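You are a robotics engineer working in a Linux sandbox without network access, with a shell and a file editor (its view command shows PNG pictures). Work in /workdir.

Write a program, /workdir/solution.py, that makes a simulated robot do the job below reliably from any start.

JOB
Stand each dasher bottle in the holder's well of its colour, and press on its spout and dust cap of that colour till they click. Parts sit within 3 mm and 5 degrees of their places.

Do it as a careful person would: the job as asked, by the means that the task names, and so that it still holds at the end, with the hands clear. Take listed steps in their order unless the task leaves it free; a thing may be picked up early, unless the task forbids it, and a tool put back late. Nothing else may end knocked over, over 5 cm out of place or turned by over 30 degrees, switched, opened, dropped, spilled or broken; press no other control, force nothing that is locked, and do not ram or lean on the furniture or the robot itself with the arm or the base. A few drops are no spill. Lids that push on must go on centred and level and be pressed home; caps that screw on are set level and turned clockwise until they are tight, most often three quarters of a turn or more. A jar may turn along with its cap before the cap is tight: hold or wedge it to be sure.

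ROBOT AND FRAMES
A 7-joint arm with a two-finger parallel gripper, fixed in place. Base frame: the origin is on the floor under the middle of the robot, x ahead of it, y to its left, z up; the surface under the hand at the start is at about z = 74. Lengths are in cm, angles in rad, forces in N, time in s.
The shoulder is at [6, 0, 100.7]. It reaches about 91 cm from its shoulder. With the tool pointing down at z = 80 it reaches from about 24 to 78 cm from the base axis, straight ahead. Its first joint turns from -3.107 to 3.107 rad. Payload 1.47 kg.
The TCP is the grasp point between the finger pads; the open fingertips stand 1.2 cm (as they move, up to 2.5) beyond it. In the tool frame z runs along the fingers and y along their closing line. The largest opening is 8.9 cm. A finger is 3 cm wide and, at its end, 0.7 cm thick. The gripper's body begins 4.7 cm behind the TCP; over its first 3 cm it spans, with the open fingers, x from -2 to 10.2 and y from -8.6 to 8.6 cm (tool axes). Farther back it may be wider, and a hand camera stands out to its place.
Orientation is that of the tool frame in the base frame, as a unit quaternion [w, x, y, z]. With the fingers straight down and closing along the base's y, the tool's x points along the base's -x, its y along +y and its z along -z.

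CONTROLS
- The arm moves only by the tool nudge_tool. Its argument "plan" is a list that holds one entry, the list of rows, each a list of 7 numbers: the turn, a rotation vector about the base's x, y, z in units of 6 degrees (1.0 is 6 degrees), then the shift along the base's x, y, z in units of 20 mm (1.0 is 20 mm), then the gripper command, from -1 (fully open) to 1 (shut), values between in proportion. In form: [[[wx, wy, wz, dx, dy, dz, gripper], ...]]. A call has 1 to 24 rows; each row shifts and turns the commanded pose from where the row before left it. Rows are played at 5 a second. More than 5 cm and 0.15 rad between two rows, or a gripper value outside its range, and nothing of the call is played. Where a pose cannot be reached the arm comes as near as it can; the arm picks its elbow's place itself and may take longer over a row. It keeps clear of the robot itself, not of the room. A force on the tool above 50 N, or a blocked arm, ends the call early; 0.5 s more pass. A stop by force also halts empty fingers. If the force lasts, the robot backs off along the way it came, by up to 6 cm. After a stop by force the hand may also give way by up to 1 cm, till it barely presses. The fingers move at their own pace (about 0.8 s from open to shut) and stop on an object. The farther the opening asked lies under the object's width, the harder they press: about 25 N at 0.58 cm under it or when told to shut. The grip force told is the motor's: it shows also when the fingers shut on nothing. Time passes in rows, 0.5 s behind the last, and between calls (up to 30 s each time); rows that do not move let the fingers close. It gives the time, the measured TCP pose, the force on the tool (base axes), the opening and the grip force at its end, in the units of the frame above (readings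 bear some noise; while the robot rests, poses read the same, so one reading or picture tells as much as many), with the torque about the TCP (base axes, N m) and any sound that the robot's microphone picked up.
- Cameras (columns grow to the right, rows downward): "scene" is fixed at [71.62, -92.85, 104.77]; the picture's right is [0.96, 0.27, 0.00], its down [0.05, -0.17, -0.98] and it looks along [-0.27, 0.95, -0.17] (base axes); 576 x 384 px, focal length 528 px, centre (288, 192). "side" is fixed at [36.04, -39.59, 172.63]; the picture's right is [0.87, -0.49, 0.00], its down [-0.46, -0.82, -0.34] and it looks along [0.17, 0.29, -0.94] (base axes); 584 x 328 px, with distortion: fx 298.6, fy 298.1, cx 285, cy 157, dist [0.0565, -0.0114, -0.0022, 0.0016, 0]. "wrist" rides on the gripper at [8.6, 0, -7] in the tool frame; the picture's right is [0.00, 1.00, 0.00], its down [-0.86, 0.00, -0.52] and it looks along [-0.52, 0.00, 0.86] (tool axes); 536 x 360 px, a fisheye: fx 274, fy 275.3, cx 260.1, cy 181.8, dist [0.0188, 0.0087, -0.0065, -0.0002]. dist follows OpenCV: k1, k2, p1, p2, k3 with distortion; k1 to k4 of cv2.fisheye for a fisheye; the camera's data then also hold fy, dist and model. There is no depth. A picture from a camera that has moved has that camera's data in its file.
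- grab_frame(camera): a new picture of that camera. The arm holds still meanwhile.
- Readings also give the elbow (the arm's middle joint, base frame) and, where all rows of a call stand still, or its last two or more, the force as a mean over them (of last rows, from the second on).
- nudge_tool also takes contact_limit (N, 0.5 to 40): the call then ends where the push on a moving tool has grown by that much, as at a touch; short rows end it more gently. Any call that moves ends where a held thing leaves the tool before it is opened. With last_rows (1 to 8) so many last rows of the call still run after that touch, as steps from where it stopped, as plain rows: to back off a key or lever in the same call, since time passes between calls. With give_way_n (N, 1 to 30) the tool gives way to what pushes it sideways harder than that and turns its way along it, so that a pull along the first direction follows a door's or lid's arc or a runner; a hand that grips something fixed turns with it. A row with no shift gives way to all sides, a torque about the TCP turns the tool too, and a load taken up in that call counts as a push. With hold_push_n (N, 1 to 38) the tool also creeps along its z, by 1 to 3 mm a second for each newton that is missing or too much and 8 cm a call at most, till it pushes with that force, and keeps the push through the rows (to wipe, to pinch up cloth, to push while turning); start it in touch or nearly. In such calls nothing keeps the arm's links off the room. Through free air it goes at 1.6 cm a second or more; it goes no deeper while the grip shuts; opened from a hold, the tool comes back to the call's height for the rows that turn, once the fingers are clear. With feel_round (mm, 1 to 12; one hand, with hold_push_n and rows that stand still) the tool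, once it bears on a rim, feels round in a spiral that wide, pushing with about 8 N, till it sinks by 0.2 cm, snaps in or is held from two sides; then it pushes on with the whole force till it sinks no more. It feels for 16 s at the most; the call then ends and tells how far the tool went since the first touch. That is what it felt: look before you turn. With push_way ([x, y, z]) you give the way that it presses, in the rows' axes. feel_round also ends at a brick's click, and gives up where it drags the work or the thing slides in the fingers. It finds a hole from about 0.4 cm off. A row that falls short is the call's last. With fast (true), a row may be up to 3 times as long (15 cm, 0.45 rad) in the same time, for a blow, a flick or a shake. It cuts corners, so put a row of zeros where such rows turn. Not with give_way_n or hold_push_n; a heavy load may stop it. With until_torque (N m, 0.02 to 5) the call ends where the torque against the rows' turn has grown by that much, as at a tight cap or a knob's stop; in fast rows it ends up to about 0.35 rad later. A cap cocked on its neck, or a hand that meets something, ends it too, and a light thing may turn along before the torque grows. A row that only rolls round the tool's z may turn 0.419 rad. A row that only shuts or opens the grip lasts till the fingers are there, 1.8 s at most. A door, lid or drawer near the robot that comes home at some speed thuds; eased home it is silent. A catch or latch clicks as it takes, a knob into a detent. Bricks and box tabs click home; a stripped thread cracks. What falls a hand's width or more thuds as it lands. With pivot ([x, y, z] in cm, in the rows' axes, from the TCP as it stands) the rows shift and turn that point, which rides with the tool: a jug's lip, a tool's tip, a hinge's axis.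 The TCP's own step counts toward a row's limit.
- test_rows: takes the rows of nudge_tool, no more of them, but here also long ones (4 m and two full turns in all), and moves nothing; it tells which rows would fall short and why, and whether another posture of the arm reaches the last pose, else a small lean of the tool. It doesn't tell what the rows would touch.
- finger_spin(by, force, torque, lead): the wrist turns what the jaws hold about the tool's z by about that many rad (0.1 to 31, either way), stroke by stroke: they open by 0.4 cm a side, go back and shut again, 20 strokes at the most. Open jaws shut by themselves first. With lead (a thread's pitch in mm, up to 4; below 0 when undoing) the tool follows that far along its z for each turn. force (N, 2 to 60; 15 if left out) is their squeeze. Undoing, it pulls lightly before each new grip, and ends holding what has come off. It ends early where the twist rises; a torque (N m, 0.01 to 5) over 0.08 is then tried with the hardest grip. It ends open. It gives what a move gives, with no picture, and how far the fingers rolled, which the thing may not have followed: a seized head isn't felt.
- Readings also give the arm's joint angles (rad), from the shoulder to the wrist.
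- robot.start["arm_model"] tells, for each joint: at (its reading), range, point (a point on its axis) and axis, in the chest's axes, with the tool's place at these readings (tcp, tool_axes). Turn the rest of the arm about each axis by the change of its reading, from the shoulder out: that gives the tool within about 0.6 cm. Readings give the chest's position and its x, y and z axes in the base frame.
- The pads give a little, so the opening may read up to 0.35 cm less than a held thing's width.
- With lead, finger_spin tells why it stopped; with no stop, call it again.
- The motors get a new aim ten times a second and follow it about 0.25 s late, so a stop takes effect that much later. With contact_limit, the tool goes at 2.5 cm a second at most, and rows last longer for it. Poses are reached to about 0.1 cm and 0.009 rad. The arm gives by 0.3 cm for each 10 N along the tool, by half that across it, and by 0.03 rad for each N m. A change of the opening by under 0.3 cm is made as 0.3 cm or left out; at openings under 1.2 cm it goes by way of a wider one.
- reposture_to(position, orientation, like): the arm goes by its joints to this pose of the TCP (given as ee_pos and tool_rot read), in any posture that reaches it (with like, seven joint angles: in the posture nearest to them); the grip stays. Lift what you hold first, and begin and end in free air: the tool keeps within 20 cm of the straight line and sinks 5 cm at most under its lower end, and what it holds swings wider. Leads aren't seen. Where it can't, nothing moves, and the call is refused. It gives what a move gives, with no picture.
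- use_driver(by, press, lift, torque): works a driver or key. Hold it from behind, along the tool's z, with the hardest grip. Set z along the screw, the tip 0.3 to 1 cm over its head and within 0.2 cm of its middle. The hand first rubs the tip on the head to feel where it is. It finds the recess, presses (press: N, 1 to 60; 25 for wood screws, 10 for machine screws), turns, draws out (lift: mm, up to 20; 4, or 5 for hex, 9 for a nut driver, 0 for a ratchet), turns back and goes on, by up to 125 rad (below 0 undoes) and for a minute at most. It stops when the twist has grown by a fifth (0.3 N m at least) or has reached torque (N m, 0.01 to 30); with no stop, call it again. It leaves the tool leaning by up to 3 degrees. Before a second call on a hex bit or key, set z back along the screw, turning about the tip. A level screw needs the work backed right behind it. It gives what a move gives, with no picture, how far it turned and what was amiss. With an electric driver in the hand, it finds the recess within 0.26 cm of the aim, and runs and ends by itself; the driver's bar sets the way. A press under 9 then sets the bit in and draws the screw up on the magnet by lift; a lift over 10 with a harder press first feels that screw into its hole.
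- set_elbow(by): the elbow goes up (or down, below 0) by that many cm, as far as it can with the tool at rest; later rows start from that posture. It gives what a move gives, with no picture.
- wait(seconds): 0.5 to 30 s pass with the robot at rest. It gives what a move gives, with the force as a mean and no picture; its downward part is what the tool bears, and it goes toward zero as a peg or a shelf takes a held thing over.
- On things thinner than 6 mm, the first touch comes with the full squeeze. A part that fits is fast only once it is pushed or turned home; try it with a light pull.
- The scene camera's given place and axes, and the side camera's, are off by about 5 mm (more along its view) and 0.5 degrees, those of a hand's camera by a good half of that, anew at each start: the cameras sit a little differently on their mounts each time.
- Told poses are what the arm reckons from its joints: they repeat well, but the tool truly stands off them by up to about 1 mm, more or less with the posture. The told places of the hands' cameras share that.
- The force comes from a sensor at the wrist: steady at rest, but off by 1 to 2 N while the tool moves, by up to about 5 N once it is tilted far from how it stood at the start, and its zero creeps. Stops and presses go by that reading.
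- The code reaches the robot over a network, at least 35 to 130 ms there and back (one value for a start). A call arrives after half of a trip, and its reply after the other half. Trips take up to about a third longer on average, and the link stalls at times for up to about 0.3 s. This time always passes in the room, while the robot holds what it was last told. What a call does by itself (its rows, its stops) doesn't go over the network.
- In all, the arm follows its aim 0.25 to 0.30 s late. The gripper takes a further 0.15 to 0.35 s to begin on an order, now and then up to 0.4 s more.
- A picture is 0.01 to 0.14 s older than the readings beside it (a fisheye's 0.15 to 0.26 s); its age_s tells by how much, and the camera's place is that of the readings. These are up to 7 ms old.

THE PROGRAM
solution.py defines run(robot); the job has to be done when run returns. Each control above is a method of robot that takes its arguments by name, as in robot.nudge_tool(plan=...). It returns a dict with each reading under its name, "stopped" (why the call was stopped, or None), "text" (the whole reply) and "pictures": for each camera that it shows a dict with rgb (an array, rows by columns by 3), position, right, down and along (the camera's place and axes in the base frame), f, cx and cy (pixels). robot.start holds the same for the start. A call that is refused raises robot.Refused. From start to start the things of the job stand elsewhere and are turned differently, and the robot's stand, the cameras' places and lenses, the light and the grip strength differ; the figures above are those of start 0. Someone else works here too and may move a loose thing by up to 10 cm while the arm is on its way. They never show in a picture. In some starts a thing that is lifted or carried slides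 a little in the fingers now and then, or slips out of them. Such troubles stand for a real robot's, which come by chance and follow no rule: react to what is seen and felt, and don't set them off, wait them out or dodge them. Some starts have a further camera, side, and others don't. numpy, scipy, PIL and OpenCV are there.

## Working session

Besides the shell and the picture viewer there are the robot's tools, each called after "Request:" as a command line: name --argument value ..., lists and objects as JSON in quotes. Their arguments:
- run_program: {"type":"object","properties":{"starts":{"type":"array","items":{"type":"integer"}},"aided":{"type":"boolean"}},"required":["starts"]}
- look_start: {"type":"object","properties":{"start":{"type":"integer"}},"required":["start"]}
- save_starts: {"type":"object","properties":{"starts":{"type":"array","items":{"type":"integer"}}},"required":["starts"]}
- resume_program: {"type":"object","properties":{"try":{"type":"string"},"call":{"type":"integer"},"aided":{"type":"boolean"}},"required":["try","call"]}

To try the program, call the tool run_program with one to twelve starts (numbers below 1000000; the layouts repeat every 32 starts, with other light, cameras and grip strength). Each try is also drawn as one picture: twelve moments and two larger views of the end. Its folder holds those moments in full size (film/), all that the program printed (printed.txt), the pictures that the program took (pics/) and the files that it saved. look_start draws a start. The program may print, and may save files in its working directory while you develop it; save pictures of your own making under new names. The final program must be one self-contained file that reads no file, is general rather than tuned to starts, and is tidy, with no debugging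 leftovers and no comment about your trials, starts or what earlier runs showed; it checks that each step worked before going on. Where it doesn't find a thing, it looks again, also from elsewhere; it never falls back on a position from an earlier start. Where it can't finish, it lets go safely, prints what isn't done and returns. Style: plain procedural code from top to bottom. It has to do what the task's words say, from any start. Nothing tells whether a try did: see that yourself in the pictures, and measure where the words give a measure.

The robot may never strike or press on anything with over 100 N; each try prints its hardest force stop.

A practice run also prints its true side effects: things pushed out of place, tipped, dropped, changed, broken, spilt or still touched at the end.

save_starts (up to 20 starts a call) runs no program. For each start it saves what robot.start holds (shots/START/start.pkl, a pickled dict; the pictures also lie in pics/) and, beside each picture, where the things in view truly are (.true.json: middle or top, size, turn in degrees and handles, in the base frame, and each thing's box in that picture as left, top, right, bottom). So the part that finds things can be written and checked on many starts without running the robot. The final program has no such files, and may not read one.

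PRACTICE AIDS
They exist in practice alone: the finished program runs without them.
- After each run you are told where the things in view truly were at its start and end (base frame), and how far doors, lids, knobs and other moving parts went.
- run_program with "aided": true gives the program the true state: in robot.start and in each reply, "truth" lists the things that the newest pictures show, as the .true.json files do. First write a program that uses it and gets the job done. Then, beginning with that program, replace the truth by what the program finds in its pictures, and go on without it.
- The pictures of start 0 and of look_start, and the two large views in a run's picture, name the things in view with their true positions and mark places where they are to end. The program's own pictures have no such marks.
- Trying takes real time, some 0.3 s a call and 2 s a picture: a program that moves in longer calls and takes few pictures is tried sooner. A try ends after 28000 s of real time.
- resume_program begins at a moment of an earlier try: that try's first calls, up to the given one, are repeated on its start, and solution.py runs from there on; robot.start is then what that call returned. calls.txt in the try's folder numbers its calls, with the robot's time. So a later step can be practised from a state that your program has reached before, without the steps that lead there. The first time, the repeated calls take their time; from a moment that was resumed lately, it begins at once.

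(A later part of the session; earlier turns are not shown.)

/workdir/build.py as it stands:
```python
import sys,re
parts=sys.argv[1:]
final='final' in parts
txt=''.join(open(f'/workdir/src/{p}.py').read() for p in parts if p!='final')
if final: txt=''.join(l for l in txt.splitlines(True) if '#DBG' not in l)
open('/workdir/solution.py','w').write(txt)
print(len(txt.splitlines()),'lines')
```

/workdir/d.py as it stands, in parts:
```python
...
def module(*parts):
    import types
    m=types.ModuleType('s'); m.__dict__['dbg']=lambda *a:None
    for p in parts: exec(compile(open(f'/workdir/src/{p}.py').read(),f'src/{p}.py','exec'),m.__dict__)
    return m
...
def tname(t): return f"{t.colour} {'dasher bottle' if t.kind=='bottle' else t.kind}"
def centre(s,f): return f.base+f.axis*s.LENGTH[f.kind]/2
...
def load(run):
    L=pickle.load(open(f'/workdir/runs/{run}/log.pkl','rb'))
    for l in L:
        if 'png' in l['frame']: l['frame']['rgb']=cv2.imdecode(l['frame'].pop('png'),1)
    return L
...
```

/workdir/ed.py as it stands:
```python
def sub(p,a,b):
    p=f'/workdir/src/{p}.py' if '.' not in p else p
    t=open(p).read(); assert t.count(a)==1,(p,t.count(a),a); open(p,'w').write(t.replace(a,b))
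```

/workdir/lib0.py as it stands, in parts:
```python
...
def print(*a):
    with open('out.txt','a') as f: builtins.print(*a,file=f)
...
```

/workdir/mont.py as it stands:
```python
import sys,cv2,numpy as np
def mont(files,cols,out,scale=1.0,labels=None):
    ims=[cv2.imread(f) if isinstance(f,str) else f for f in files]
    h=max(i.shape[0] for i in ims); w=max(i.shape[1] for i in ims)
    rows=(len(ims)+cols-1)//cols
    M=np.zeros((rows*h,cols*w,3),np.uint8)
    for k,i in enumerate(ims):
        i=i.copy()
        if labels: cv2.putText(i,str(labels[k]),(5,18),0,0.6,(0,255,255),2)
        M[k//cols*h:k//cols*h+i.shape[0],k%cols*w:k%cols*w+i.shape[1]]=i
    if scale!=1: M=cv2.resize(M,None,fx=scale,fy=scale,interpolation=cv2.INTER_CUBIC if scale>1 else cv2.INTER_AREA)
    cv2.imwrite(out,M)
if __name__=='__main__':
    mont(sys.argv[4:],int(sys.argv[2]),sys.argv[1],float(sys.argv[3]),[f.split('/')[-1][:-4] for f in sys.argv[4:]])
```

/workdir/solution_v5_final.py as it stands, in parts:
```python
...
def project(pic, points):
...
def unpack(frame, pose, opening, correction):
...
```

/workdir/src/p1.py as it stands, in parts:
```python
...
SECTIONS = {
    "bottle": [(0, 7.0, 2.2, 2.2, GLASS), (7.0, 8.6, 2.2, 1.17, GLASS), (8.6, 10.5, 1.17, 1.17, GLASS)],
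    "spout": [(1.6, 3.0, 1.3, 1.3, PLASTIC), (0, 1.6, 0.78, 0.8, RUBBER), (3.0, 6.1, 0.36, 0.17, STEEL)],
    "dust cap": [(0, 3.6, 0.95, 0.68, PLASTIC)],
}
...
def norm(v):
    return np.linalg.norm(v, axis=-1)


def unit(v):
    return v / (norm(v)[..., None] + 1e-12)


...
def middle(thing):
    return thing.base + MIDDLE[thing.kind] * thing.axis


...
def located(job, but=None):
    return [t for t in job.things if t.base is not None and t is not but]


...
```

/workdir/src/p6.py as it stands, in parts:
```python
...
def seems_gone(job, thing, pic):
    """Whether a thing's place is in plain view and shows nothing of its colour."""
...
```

```bash
cd /workdir; cat odd.sh lg.sh seg.sh; sh odd.sh 028_start25 028_start57 028_start56 028_start61 028_start24 028_start29 028_start20 028_start31 | cut -c1-220
```

```text
for r in "$@"; do echo == $r; sh lg.sh $r 0 160 | grep -v "PLAN.*cost=[012]\.[0-9]$" | grep -v "STAGED\|PLAN.*SHIFT" | grep -vE "IN HAND.*\[ ?-?0\.[0-3][0-9]* +-?0\.[0-3][0-9]* +-?0\.[0-3][0-9]* *\] dtilt -?[0-4] " | sed -E 's/[yrgbp][sdb]:\.[4-9][0-9]*(e\.[0-4])? ?//g' | grep -vE "SURVEY *[a-z:.0-9]{0,8}$" | head -30; done
# lg.sh RUNDIR LEVELS
grep -E "^[$2]" runs/$1/out.txt | cut -c2-${3:-230}
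# seg.sh RUN FROM TO [width]
awk -v a=$2 -v b=$3 '{split(substr($1,3),x,"|"); if (x[1]+0>=a && x[1]+0<=b) print substr($0,2)}' runs/$1/out.txt | sed "s/{'contact_limit': /L/; s/{'stopped': 'CONTACT'/CONTACT/" | cut -c1-${4:-190}
== 028_start25
[42|85] IN HAND red spout offset(tool) [-0.16  0.03 -0.1 ] dtilt 5 z 77.05 nudge_tool
[435|851] END real 744 surveys 3 pics 55 tries [1, 1, 1, 1, 1, 2, 2, 2, 2, 1, 1, 1, 1, 1, 1] left []
== 028_start57
[42|91] IN HAND red spout offset(tool) [-0.06 -0.02 -0.14] dtilt 6 z 77.05 nudge_tool
[381|758] IN HAND purple dust cap offset(tool) [-0.   -0.04  0.26] dtilt 0 z 90.0 nudge_tool
[468|904] END real 810 surveys 5 pics 67 tries [1, 1, 1, 1, 1, 2, 2, 2, 2, 1, 1, 2, 2, 1, 1] left []
== 028_start56
[198|378] TRUTH MOVED yellow spout [58.0, 37.8, 75.3] -> [61.6, 45.8, 75.3] tilt 91
[201|386] TAKE FAILED
[477|895] END real 754 surveys 3 pics 60 tries [1, 1, 1, 1, 1, 1, 2, 1, 2, 2, 1, 2, 2, 2, 1] left []
== 028_start61
[162|315] TRUTH MOVED red spout [53.8, -17.3, 75.3] -> [59.9, -15.0, 75.3] tilt 91
[165|323] TAKE FAILED
[206|400] PLAN purple spout slant -75 w=2.6 open=4.4 cost=3.2
[274|533] TAKE FAILED
[490|919] END real 764 surveys 4 pics 66 tries [1, 1, 1, 1, 1, 2, 2, 2, 3, 1, 1, 1, 1, 1, 2] left []
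== 028_start24
[450|888] END real 742 surveys 2 pics 53 tries [1, 1, 1, 1, 1, 1, 1, 1, 2, 2, 1, 2, 2, 2, 1] left []
== 028_start29
[176|364] PLAN purple spout slant -75 w=2.6 open=4.4 cost=3.1
[252|524] TRUTH MOVED blue spout [65.7, 16.6, 75.3] -> [64.9, 16.2, 75.3] tilt 91
[415|833] IN HAND purple dust cap offset(tool) [ 0.4  -0.01  0.14] dtilt 0 z 90.23 nudge_tool
[434|862] END real 702 surveys 2 pics 52 tries [1, 1, 1, 1, 1, 1, 2, 2, 2, 1, 1, 1, 1, 1, 2] left []
== 028_start20
[64|125] IN HAND green spout offset(tool) [ 0.02 -0.01 -0.11] dtilt 5 z 76.89 nudge_tool
[449|860] END real 740 surveys 2 pics 53 tries [1, 1, 1, 1, 1, 2, 2, 2, 1, 1, 1, 1, 2, 1, 2] left []
== 028_start31
[433|868] IN HAND purple dust cap offset(tool) [ 0.19 -0.    0.29] dtilt 1 z 90.13 nudge_tool
[452|896] END real 736 surveys 2 pics 54 tries [1, 1, 1, 1, 1, 1, 1, 1, 1, 2, 2, 2, 2, 1, 2] left []
```

```bash
cd /workdir; for r in 028_start25 028_start57; do echo == $r; grep -n -B7 "SURVEY" runs/$r/out.txt | grep -E "inspect|gone|SURVEY" | cut -c1-200 | head -20;  grep -E "gone\?" runs/$r/out.txt | awk '$5>0.99 && $6<0.2' | cut -c1-150; grep -E "inspect" runs/$r/out.txt | awk '$6<0.5' | cut -c1-200; done; echo; sh seg.sh 028_start61 245 280 200
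```

```text
== 028_start25
33:0[28|36] SURVEY rb:.72e.2 yb:.68e.1 gb:.71e.1 bb:.54e.1 pb:.61e.1 rs:.59e.4 ys:.84e.3 gs:.84e.3 bs:.73e.3 ps:.58e.0 rd:.79e.1 yd:.78e.2 gd:.74e.2 bd:.85e.1 pd:.77e.1
327:0[229|470] SURVEY ys:.83e.2 bs:.70e.3 rd:.78e.2 yd:.75e.1 gd:.73e.3 bd:.85e.2 pd:.76e.1
615:0[434|849] SURVEY
2[49|106]    gone? blue dust cap 0.0 0.57
2[133|291]    gone? blue dust cap 0.18 1.0
2[192|409]    gone? blue dust cap 0.0 0.81
2[214|452]    gone? yellow spout 1.0 0.13
2[253|523]    gone? blue dust cap 0.0 1.0
2[292|595]    gone? purple dust cap 0.0 0.82
== 028_start57
33:0[28|41] SURVEY rb:.70e.2 yb:.66e.2 gb:.74e.1 bb:.55e.2 pb:.57e.2 rs:.65e.1 ys:.86e.1 gs:.84e.0 bs:.77e.1 ps:.60e.1 rd:.76e.1 yd:.71e.1 gd:.76e.1 bd:.81e.2 pd:.79e.0
339:0[234|482] SURVEY ys:.88e.1 bs:.75e.1 rd:.74e.1 yd:.71e.1 gd:.76e.1 bd:.81e.2 pd:.78e.0
449:0[312|630] SURVEY rd:.76e.1 yd:.69e.1 gd:.75e.1 bd:.81e.2 pd:.77e.0
580:0[403|790] SURVEY yd:.70e.1 bd:.80e.2
668:0[467|903] SURVEY
2[49|113]    gone? blue dust cap 0.0 0.57
2[197|421]    gone? blue dust cap 0.0 0.8
2[219|464]    gone? yellow spout 1.0 0.01
2[237|494]    gone? yellow spout 1.0 0.0
2[258|538]    gone? blue dust cap 0.0 0.99
2[315|638]    gone? purple dust cap 0.0 0.6

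[245|482]    . nudge  [62.2, 16.18, 95.16] F [-0.8, -0.4, -0.3] w 8.88 0.0 
[247|485] PIC 36
[247|485] inspect yellow spout match 0.79 at [67.66 16.86 75.3 ] tilt 90 ERR [-0.04 -0.14 -0.  ] truetilt 91
[247|485]    gone? yellow spout 1.0 0.59
[247|485] PLAN yellow spout slant 60 w=2.6 open=4.4 cost=1.1
[248|485]    . nudge  [62.2, 16.19, 95.16] F [-0.7, -0.2, -0.3] w 4.4 0.0 
[248|487] travel [67.94 16.34 87.1 ] rise 0 drop 3 [ 0.3   0.15 -0.02  2.05  0.01  0.55 -0.  ] [0.04 0.86 0.07 1.02 0.43 1.49 1.1 ]
[249|487]    . repos  [67.92, 16.37, 90.11] F [0.4, 0.1, -0.5] w 4.4 0.0 
[250|489]    . nudge  [67.95, 16.34, 87.05] F [0.2, 0.3, 0.0] w 4.4 0.0 
[251|490]    . nudge L5} [67.95, 16.31, 83.03] F [0.2, 0.3, -0.6] w 4.4 0.0 
[253|493] PIC 37
[253|493] hover yellow spout match 0.53 at [67.62 16.65 75.3 ] tilt 90 ERR [-0.08 -0.35 -0.  ] truetilt 91
[254|493]    . nudge L5} [67.91, 16.23, 77.03] F [0.3, 0.1, -0.2] w 4.4 0.1 
[255|496]    . nudge  [67.92, 16.22, 77.04] F [0.4, 0.2, 0.3] w 2.57 21.5 
[256|498]    . nudge  [67.9, 16.22, 81.0] F [-0.5, 0.1, -0.5] w 2.57 22.0 
[256|499] route [54.36  9.56 91.65] (23, array([82., 82., 87., 89., 92., 92.]))
[257|499]    . nudge  [54.26, 9.63, 92.26] F [-0.3, 0.1, -0.9] w 2.57 21.8 
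[258|505] IN HAND yellow spout offset(tool) [-0.04  0.05  0.29] dtilt 2 z 91.59 nudge_tool
[258|505]    . nudge L5} [54.26, 9.64, 91.59] F [-0.2, -0.4, -0.8] w 2.57 21.9 
[259|506]    . nudge L4} [54.3, 9.6, 87.78] F [-0.7, -0.4, 0.5] w 2.57 22.1 CONTACT}
[259|511] tap [-0. -0.  0.] height 0.23 yellow spout match 0 at [55.53 10.83 87.17] tilt 0 ERR [-0.17 -0.07  0.17] truetilt 2
[260|511]    . nudge L12} [54.3, 9.58, 87.62] F [1.0, -0.6, -0.7] w 2.57 21.6 CONTACT, 'heard': 'snap'}
[261|513]    . nudge  [54.31, 9.67, 87.62] F [-0.2, -0.3, -0.8] w 3.75 0.1 
[262|515]    . nudge  [54.26, 9.71, 93.55] F [-0.5, -0.2, -1.0] w 3.73 0.1 
[262|517] travel [38.84  0.25 96.19] rise 3 drop 0 [ 0.49  0.41 -0.84  2.38 -1.31 -1.15  0.62] [-0.   -0.68  0.01  2.71  0.01  0.87 -0.01]
[263|517]    . nudge  [54.32, 9.62, 96.59] F [-0.2, -0.2, -0.9] w 3.73 0.1 
[264|518]    . repos  [38.89, 0.24, 96.24] F [-0.1, -0.2, 0.1] w 3.73 0.0 
[265|521]    . nudge  [38.81, 0.23, 96.16] F [-0.5, -0.2, 0.0] w 8.88 0.0 
[267|524] PIC 38
[267|524] inspect blue spout match 0.73 at [40.05 -0.05 75.3 ] tilt 90 ERR [-0.05 -0.05  0.  ] truetilt 91
[267|524]    gone? blue spout 1.0 1.0
[267|524]    gone? yellow dust cap 1.0 1.0
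[267|524]    gone? blue dust cap 1.0 1.0
[267|524] PLAN blue spout slant -105 w=2.6 open=4.4 cost=0.3 SHIFT to [66.   19.65 75.3 ] cost 0.3
[268|524]    . nudge  [38.81, 0.23, 96.16] F [-0.5, -0.1, -0.1] w 4.35 0.0 
[268|526] travel [41.18  0.77 86.99] rise 0 drop 3 [ 0.   -0.69  0.01  2.72  0.01  0.87 -0.01] [ 0.11 -0.13 -0.01  2.36 -0.14  1.14 -0.45]
[269|526]    . repos  [41.24, 0.81, 89.97] F [-0.4, 0.4, 0.1] w 4.35 0.0 
[270|527]    . nudge  [41.2, 0.8, 86.9] F [-0.2, 0.3, -0.1] w 4.35 0.0 
[271|528]    . nudge L5} [41.19, 0.77, 82.92] F [-0.4, 0.2, 0.2] w 4.35 0.1 
[273|531] PIC 39
[273|531] hover blue spout match 0.29 at [40.11 -0.13 75.3 ] tilt 90 ERR [ 0.01 -0.13  0.  ] truetilt 91
[274|531]    . nudge  [41.19, 0.78, 86.93] F [-0.4, -0.1, 0.0] w 4.35 0.0 
[274|533] TAKE FAILED
[274|533] travel [ 41.9    3.23 103.85] rise 3 drop 0 [ 0.1  -0.08  0.    2.4  -0.15  1.05 -0.43] [-0.19 -0.73  0.09  2.6   0.51  0.94 -1.27]
[275|533]    . nudge  [41.13, 0.77, 89.92] F [-0.3, 0.0, 0.0] w 4.35 0.1 
[276|534]    . repos  [41.89, 3.28, 103.87] F [-0.4, -0.2, -0.8] w 4.35 0.0 
[277|535]    . nudge  [41.92, 3.27, 103.86] F [-0.6, -0.4, -0.3] w 8.88 0.1 
[279|538] PIC 40
[279|538] travel [ 52.43  17.51 106.41] rise 0 drop 0 [-0.18 -0.73  0.08  2.6   0.5   0.94 -1.27] [ 0.41 -0.23  0.01  2.13 -0.18  0.86  0.09]
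[280|538]    . repos  [52.42, 17.59, 106.32] F [-0.8, -0.3, -0.2] w 8.88 0.0 
```

```bash
cd /workdir; sh seg.sh 028_start57 215 238 160 | grep -E "PIC|inspect|gone"; sh seg.sh 028_start57 312 405 160 | grep -E "inspect|gone\?" | head -30; cat d.py | head -40
```

```text
[219|464] PIC 28
[219|464] inspect yellow spout match 0.82 at [ 62.17 -18.46  75.3 ] tilt 90 ERR [-0.13  0.14  0.  ] truetilt 91
[219|464]    gone? yellow spout 1.0 0.01
[222|468] PIC 29
[225|471] PIC 30
[228|475] PIC 31
[231|479] PIC 32
[234|482] PIC 33
[237|494] PIC 34
[237|494] inspect yellow spout match 0.83 at [ 62.19 -18.46  75.3 ] tilt 90 ERR [-0.11  0.14  0.  ] truetilt 91
[237|494]    gone? yellow spout 1.0 0.0
[315|638] inspect green dust cap match 0.68 at [ 54.06 -18.32  74.82] tilt 94 ERR [-0.04 -0.02  0.02] truetilt 93
[315|638]    gone? red dust cap 1.0 0.86
[315|638]    gone? yellow dust cap 1.0 0.17
[315|638]    gone? green dust cap 1.0 1.0
[315|638]    gone? blue dust cap 1.0 0.64
[315|638]    gone? purple dust cap 0.0 0.6
[339|681] inspect red dust cap match 0.67 at [49.64 -6.15 74.82] tilt 94 ERR [-0.06 -0.05  0.02] truetilt 94
[339|681]    gone? red dust cap 1.0 0.78
[339|681]    gone? yellow dust cap 1.0 0.98
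[339|681]    gone? purple dust cap 1.0 0.93
[363|725] inspect purple dust cap match 0.72 at [46.8  -2.09 74.82] tilt 94 ERR [0.   0.11 0.02] truetilt 94
[363|725]    gone? yellow dust cap 1.0 0.54
[363|725]    gone? purple dust cap 1.0 1.0
[388|772] inspect yellow dust cap match 0.62 at [ 57.2  -13.51  74.82] tilt 94 ERR [0.   0.09 0.02] truetilt 94
[388|772]    gone? yellow dust cap 1.0 0.07
import numpy as np, pickle, glob, cv2, sys, time
from types import SimpleNamespace
from mont import mont
def module(*parts):
    import types
    m=types.ModuleType('s'); m.__dict__['dbg']=lambda *a:None
    for p in parts: exec(compile(open(f'/workdir/src/{p}.py').read(),f'src/{p}.py','exec'),m.__dict__)
    return m
np.set_printoptions(precision=2,suppress=True,linewidth=200)
SET=[0,1,3,4,8,10,11,12,14,15,17,18]
def logof(i): return pickle.load(open(glob.glob(f'/workdir/runs/00[89]_start{i}/log.pkl')[0],'rb'))
def newjob(s):
    return SimpleNamespace(fittings={},held=None,correction=np.zeros(6),things=[SimpleNamespace(kind=k,colour=c,base=None,axis=None,home=False,tries=0,failed=[]) for k in s.SECTIONS for c in s.COLOURS])
def setup(s,i,L=None):
    L=L or logof(i)
    up=lambda l,c=np.zeros(6): s.unpack(l['frame'],l['pose'],l['opening'],c)
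    job=newjob(s)
    m,place=s.spot_row([up(l) for l in L[:2]],s.COLOURS,s.plan_grid(np.array([35,10,77.6]),np.eye(3),(60,80),0.4),2.8,6.8)
    sv=[up(l) for l in L[2:7]]
    job.place,job.correction=s.fit_rings(sv,place,job.correction)
    job.fittings['holder']=s.standing_box(job.place,s.HOLDER_HALF)
    T={}
    for l in L: T.update({t['name']:t for t in l['truth'] or []})
    return job,sv,{l['tag']:up(l,job.correction) for l in L if l.get('tag') not in (None,'survey')},T
def tname(t): return f"{t.colour} {'dasher bottle' if t.kind=='bottle' else t.kind}"
def centre(s,f): return f.base+f.axis*s.LENGTH[f.kind]/2
def board(s,job,v=23):
    f=s.rot_z(job.place[3])@s.rot_about([-s.BOARD_LEAN,0,0])
    job.fittings['board']=SimpleNamespace(centre=s.by_holder(job,0,v,0)+f@[0,15,15],frame=f,half=np.array([40,15,15.5]))
    job.fittings['block']=SimpleNamespace(centre=s.by_holder(job,0,-9.3,1.3),frame=s.rot_z(job.place[3]),half=s.BLOCK_HALF)
def draw(s,pic,f,half=None,mask=None,size=240):
    P,n,t=s.outline(f.kind,f.base,f.axis,pic); uv=s.project(pic,P)
    c=((uv.max(0)+uv.min(0))/2).astype(int); half=half or int(np.ptp(uv,axis=0).max()*0.65+4)
    z=size/2/half
    M=np.array([[z,0,size/2-c[0]*z],[0,z,size/2-c[1]*z]])
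    src=pic.rgb[:,:,::-1].copy()
    if mask is not None: src=np.uint8(src*(0.6+0.4*mask[...,None])+(1-mask[...,None])*[50,50,0])
    im=cv2.warpAffine(src,M,(size,size),flags=cv2.INTER_CUBIC)
    for q,k in zip(uv,t): cv2.circle(im,tuple((M@[*q,1]).round().astype(int)),1,(255,255,255) if k<2 else (0,255,255),-1)
    return im
```

```bash
cd /workdir; export OMP_NUM_THREADS=1; cat > w11.py <<'E'
from d import *
s=module('p1','p2','p3','p4','p5','p6'); s.dbg=lambda *a,**k:None
L=pickle.load(open('runs/028_start57/log.pkl','rb'))
ims=[]
for i in (28,):
    l=L[i]; fr=dict(l['frame']); fr['rgb']=cv2.imdecode(fr.pop('png'),1)
    pic=s.unpack(fr,l['pose'],l['opening'],l['state']['correction'])
    a=pic.rgb[:,:,::-1]; b=cv2.cvtColor(np.uint8(pic.maps['yellow']*255),cv2.COLOR_GRAY2BGR)
    ims.append(np.hstack([a,b]))
    t=[t for t in l['state']['things'] if t.colour=='yellow' and t.kind=='spout'][0]
    px=s.project(pic,t.base+np.linspace(1.6,3,9)[1:-1,None]*t.axis)
    hsv=cv2.cvtColor(pic.rgb.astype(np.float32)/255,cv2.COLOR_RGB2HSV)
    for p in px: print(p,pic.rgb[int(p[1]),int(p[0])],hsv[int(p[1]),int(p[0])])
    c=px.mean(0).astype(int)
    crop=lambda im: cv2.resize(im[c[1]-36:c[1]+36,c[0]-53:c[0]+54],(536,360),interpolation=cv2.INTER_CUBIC)
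    ims.append(np.hstack([crop(a),crop(b)]))
cv2.imwrite('v/g1.png',np.vstack(ims))
E
python3 w11.py
```

```text
[265.33 140.11] [255 255 222] [60.    0.13  1.  ]
[264.11 141.21] [255 255 230] [60.   0.1  1. ]
[262.89 142.31] [255 255 223] [60.    0.13  1.  ]
[261.66 143.41] [255 255 224] [60.    0.12  1.  ]
[260.44 144.51] [255 255 230] [60.   0.1  1. ]
[259.22 145.62] [255 255 229] [60.   0.1  1. ]
[258.   146.72] [255 255 205] [60.   0.2  1. ]
```

View /workdir/v/g1.png

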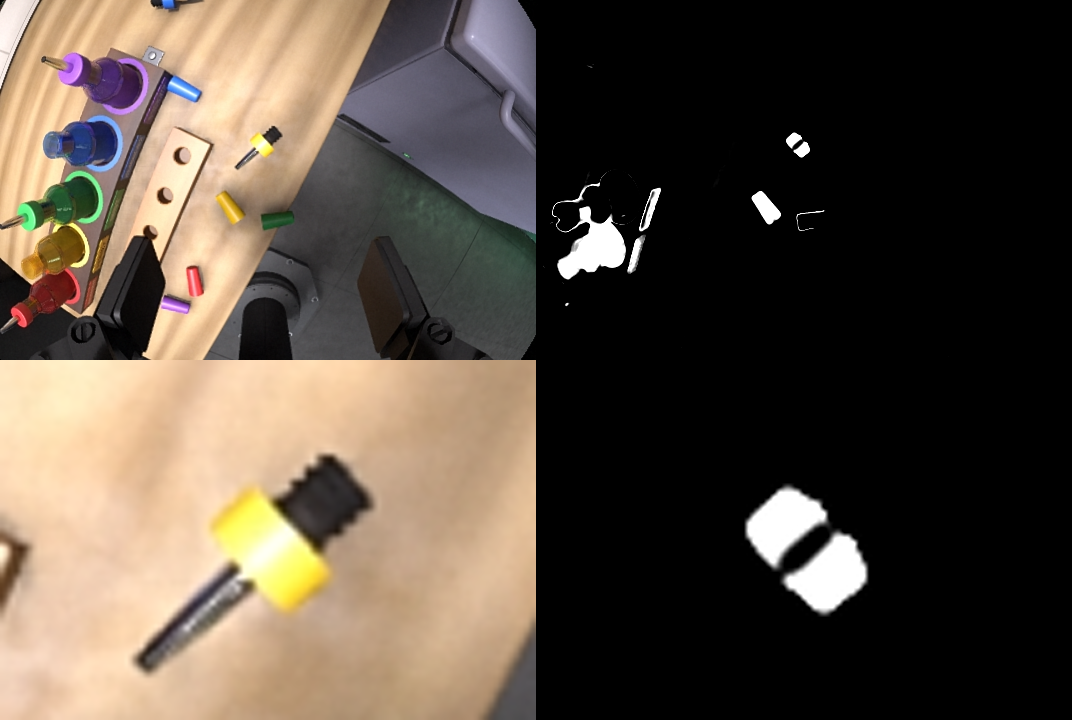

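```bash
cd /workdir; export OMP_NUM_THREADS=1; rm -rf src_v6; cp -r src src_v6; cat > e5.py <<'E'
from ed import sub
sub('p6','''    low, high = SECTIONS[thing.kind][0][:2]
    pixels = project(pic, thing.base + np.linspace(low, high, 9)[1:-1, None] * thing.axis)[None]
''','''    low, high, radius = SECTIONS[thing.kind][0][:3]
    line = thing.base + np.linspace(low, high, 9)[1:-1, None] * thing.axis
    aside = 0.55 * radius * unit(np.cross(thing.axis, thing.base - pic.position))
    pixels = project(pic, np.stack([line - aside, line, line + aside]))
''')
E
python3 e5.py
cat > w12.py <<'E'
"""seems_gone on all logged inspect pictures: false alarms and hits"""
from d import *
import copy,os
s=module('p1','p2','p3','p4','p5','p6'); s.dbg=lambda *a,**k:None
vals=[]
for f in sorted(glob.glob('runs/02[38]_*/log.pkl')):
    L=pickle.load(open(f,'rb'))
    for i,l in enumerate(L):
        if not l.get('tag') or l['tag'][0] not in('inspect','hover'): continue
        job=SimpleNamespace(**l['state']); fr=dict(l['frame']); fr['rgb']=cv2.imdecode(fr.pop('png'),1)
        pic=s.unpack(fr,l['pose'],l['opening'],job.correction)
        T={t['name']:t for t in l['truth']}
        me=job.things[l['tag'][1]]
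        for t in s.located(job):
            if t.home or s.norm(s.middle(t)-s.middle(me))>22 or (l['tag'][0]=='hover' and t is not me) or tname(t) not in T: continue
            err=s.norm(centre(s,t)-T[tname(t)]['centre'])
            g=s.seems_gone(job,t,pic)
            if g or err>2: print(f[5:-8],i,l['tag'][0],tname(t),'me' if t is me else '','err',round(err,1),'gone',g,flush=True)
            vals.append(g)
print(len(vals))
E
time python3 w12.py | tail -40
```

```text
023_start65 29 hover red spout me err 6.6 gone True
023_start71 23 hover red spout me err 8.5 gone True
1687
real	0m31.425s
user	0m28.272s
sys	0m3.357s
```

```bash
cd /workdir; ls -la runs/028_*/log.pkl; sh seg.sh 028_start56 190 202 200
```

```text
-rw-r--r-- 1 agent agent 14817370 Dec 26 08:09 runs/028_start20/log.pkl
-rw-r--r-- 1 agent agent 14732636 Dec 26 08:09 runs/028_start24/log.pkl
-rw-r--r-- 1 agent agent 16350716 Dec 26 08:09 runs/028_start25/log.pkl
-rw-r--r-- 1 agent agent 17077654 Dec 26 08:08 runs/028_start29/log.pkl
-rw-r--r-- 1 agent agent 14019407 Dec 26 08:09 runs/028_start31/log.pkl
-rw-r--r-- 1 agent agent 17494853 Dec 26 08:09 runs/028_start56/log.pkl
-rw-r--r-- 1 agent agent 20280312 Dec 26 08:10 runs/028_start57/log.pkl
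-rw-r--r-- 1 agent agent 20855650 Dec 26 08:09 runs/028_start61/log.pkl
[191|369] PIC 26
[191|369] inspect yellow spout match 0.7 at [57.97 37.7  75.3 ] tilt 90 ERR [-0.03 -0.1   0.  ] truetilt 91
[191|369]    gone? yellow spout 1.0 0.99
[191|369]    gone? red dust cap 1.0 1.0
[191|369]    gone? blue dust cap 1.0 1.0
[191|369] PLAN yellow spout slant 60 w=2.6 open=4.4 cost=0.9
[192|369]    . nudge  [54.1, 35.29, 95.18] F [-0.6, -0.1, 0.0] w 4.5 0.0 
[192|371] travel [57.76 37.15 87.1 ] rise 0 drop 3 [ 0.63  0.19  0.01  2.   -0.    0.55 -0.  ] [0.52 0.39 0.05 1.87 0.6  0.52 2.03]
[193|371]    . repos  [57.76, 37.14, 90.06] F [-0.4, 0.0, 0.1] w 4.5 0.0 
[194|374]    . nudge  [57.73, 37.15, 87.14] F [-0.5, -0.1, 0.2] w 4.5 0.1 
[195|375]    . nudge L5} [57.74, 37.17, 83.1] F [-0.4, 0.0, 0.0] w 4.5 0.1 
[197|378] PIC 27
[197|378] hover yellow spout match 0.75 at [58.04 37.94 75.3 ] tilt 90 ERR [ 0.04  0.14 -0.  ] truetilt 91
[198|378] TRUTH MOVED yellow spout [58.0, 37.8, 75.3] -> [61.6, 45.8, 75.3] tilt 91
[198|378]    . nudge L5} [57.75, 37.34, 77.12] F [-0.4, 0.1, 0.1] w 4.5 0.0 
[199|382]    . nudge  [57.75, 37.32, 77.07] F [-0.5, -0.2, 0.1] w 0.0 20.7 
[200|383]    . nudge  [57.75, 37.22, 77.08] F [-0.6, 0.0, 0.2] w 4.4 0.0 
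[201|385]    . nudge  [57.7, 37.23, 81.05] F [-0.5, -0.1, 0.0] w 4.4 0.1 
[201|386] TAKE FAILED
[201|386] travel [ 23.65  37.25 104.04] rise 9 drop 0 [0.48 0.56 0.13 1.89 0.74 0.33 1.87] [ 1.09 -0.53 -0.06  2.47  0.32  0.81 -1.11]
[202|386]    . nudge  [57.69, 37.21, 90.1] F [-0.5, 0.1, 0.1] w 4.4 0.1 
```

```bash
cd /workdir; export OMP_NUM_THREADS=1; python3 build.py p1 p2 p3 p4 p5 p6 dev; python3 sim.py 14 2>&1 | tail -2 | cut -c1-250; python3 build.py p1 p2 p3 p4 p5 p6 final; awk 'length>120' solution.py; grep -n "dbg\|DEV\|DBG\|truth\|open(" solution.py; python3 -m pyflakes solution.py 2>&1 | head; python3 - <<'E'
import ast,re
src=open('/workdir/solution.py').read(); t=ast.parse(src)
names=[n.name for n in t.body if isinstance(n,ast.FunctionDef)]+[x.id for n in t.body if isinstance(n,ast.Assign) for tg in n.targets for x in ast.walk(tg) if isinstance(x,ast.Name)]
print([n for n in names if len(re.findall(r'\b'+n+r'\b',src))<2])
E
tail -c 300 solution.py | cat -A | tail -4; cp solution.py solution_v6_final.py
```

```text
1486 lines
14 19 [] ['bs:site 2.3 turn 270 lean 0 across 1.05|2.7', 'gd:site 1.8 turn 270 lean 0 across 0.55|1.4', 'ps:slant 105|0.4', 'pd:site 1.8 turn 90 lean 0 across 0.55|1.5'] [92. 99.] 1339 31
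1403 lines
python3.13: No module named pyflakes
['run']
                break$
        move(job, raised(job.pose, 8))$
    left = [name_of(t) for t in things if not t.home] + [f"{t.colour} bottle may lean" for t, _ in job.leaning]$
    print("Not done: " + ", ".join(left) if left else "All bottles stand in their wells with spouts and dust caps on.")$
```

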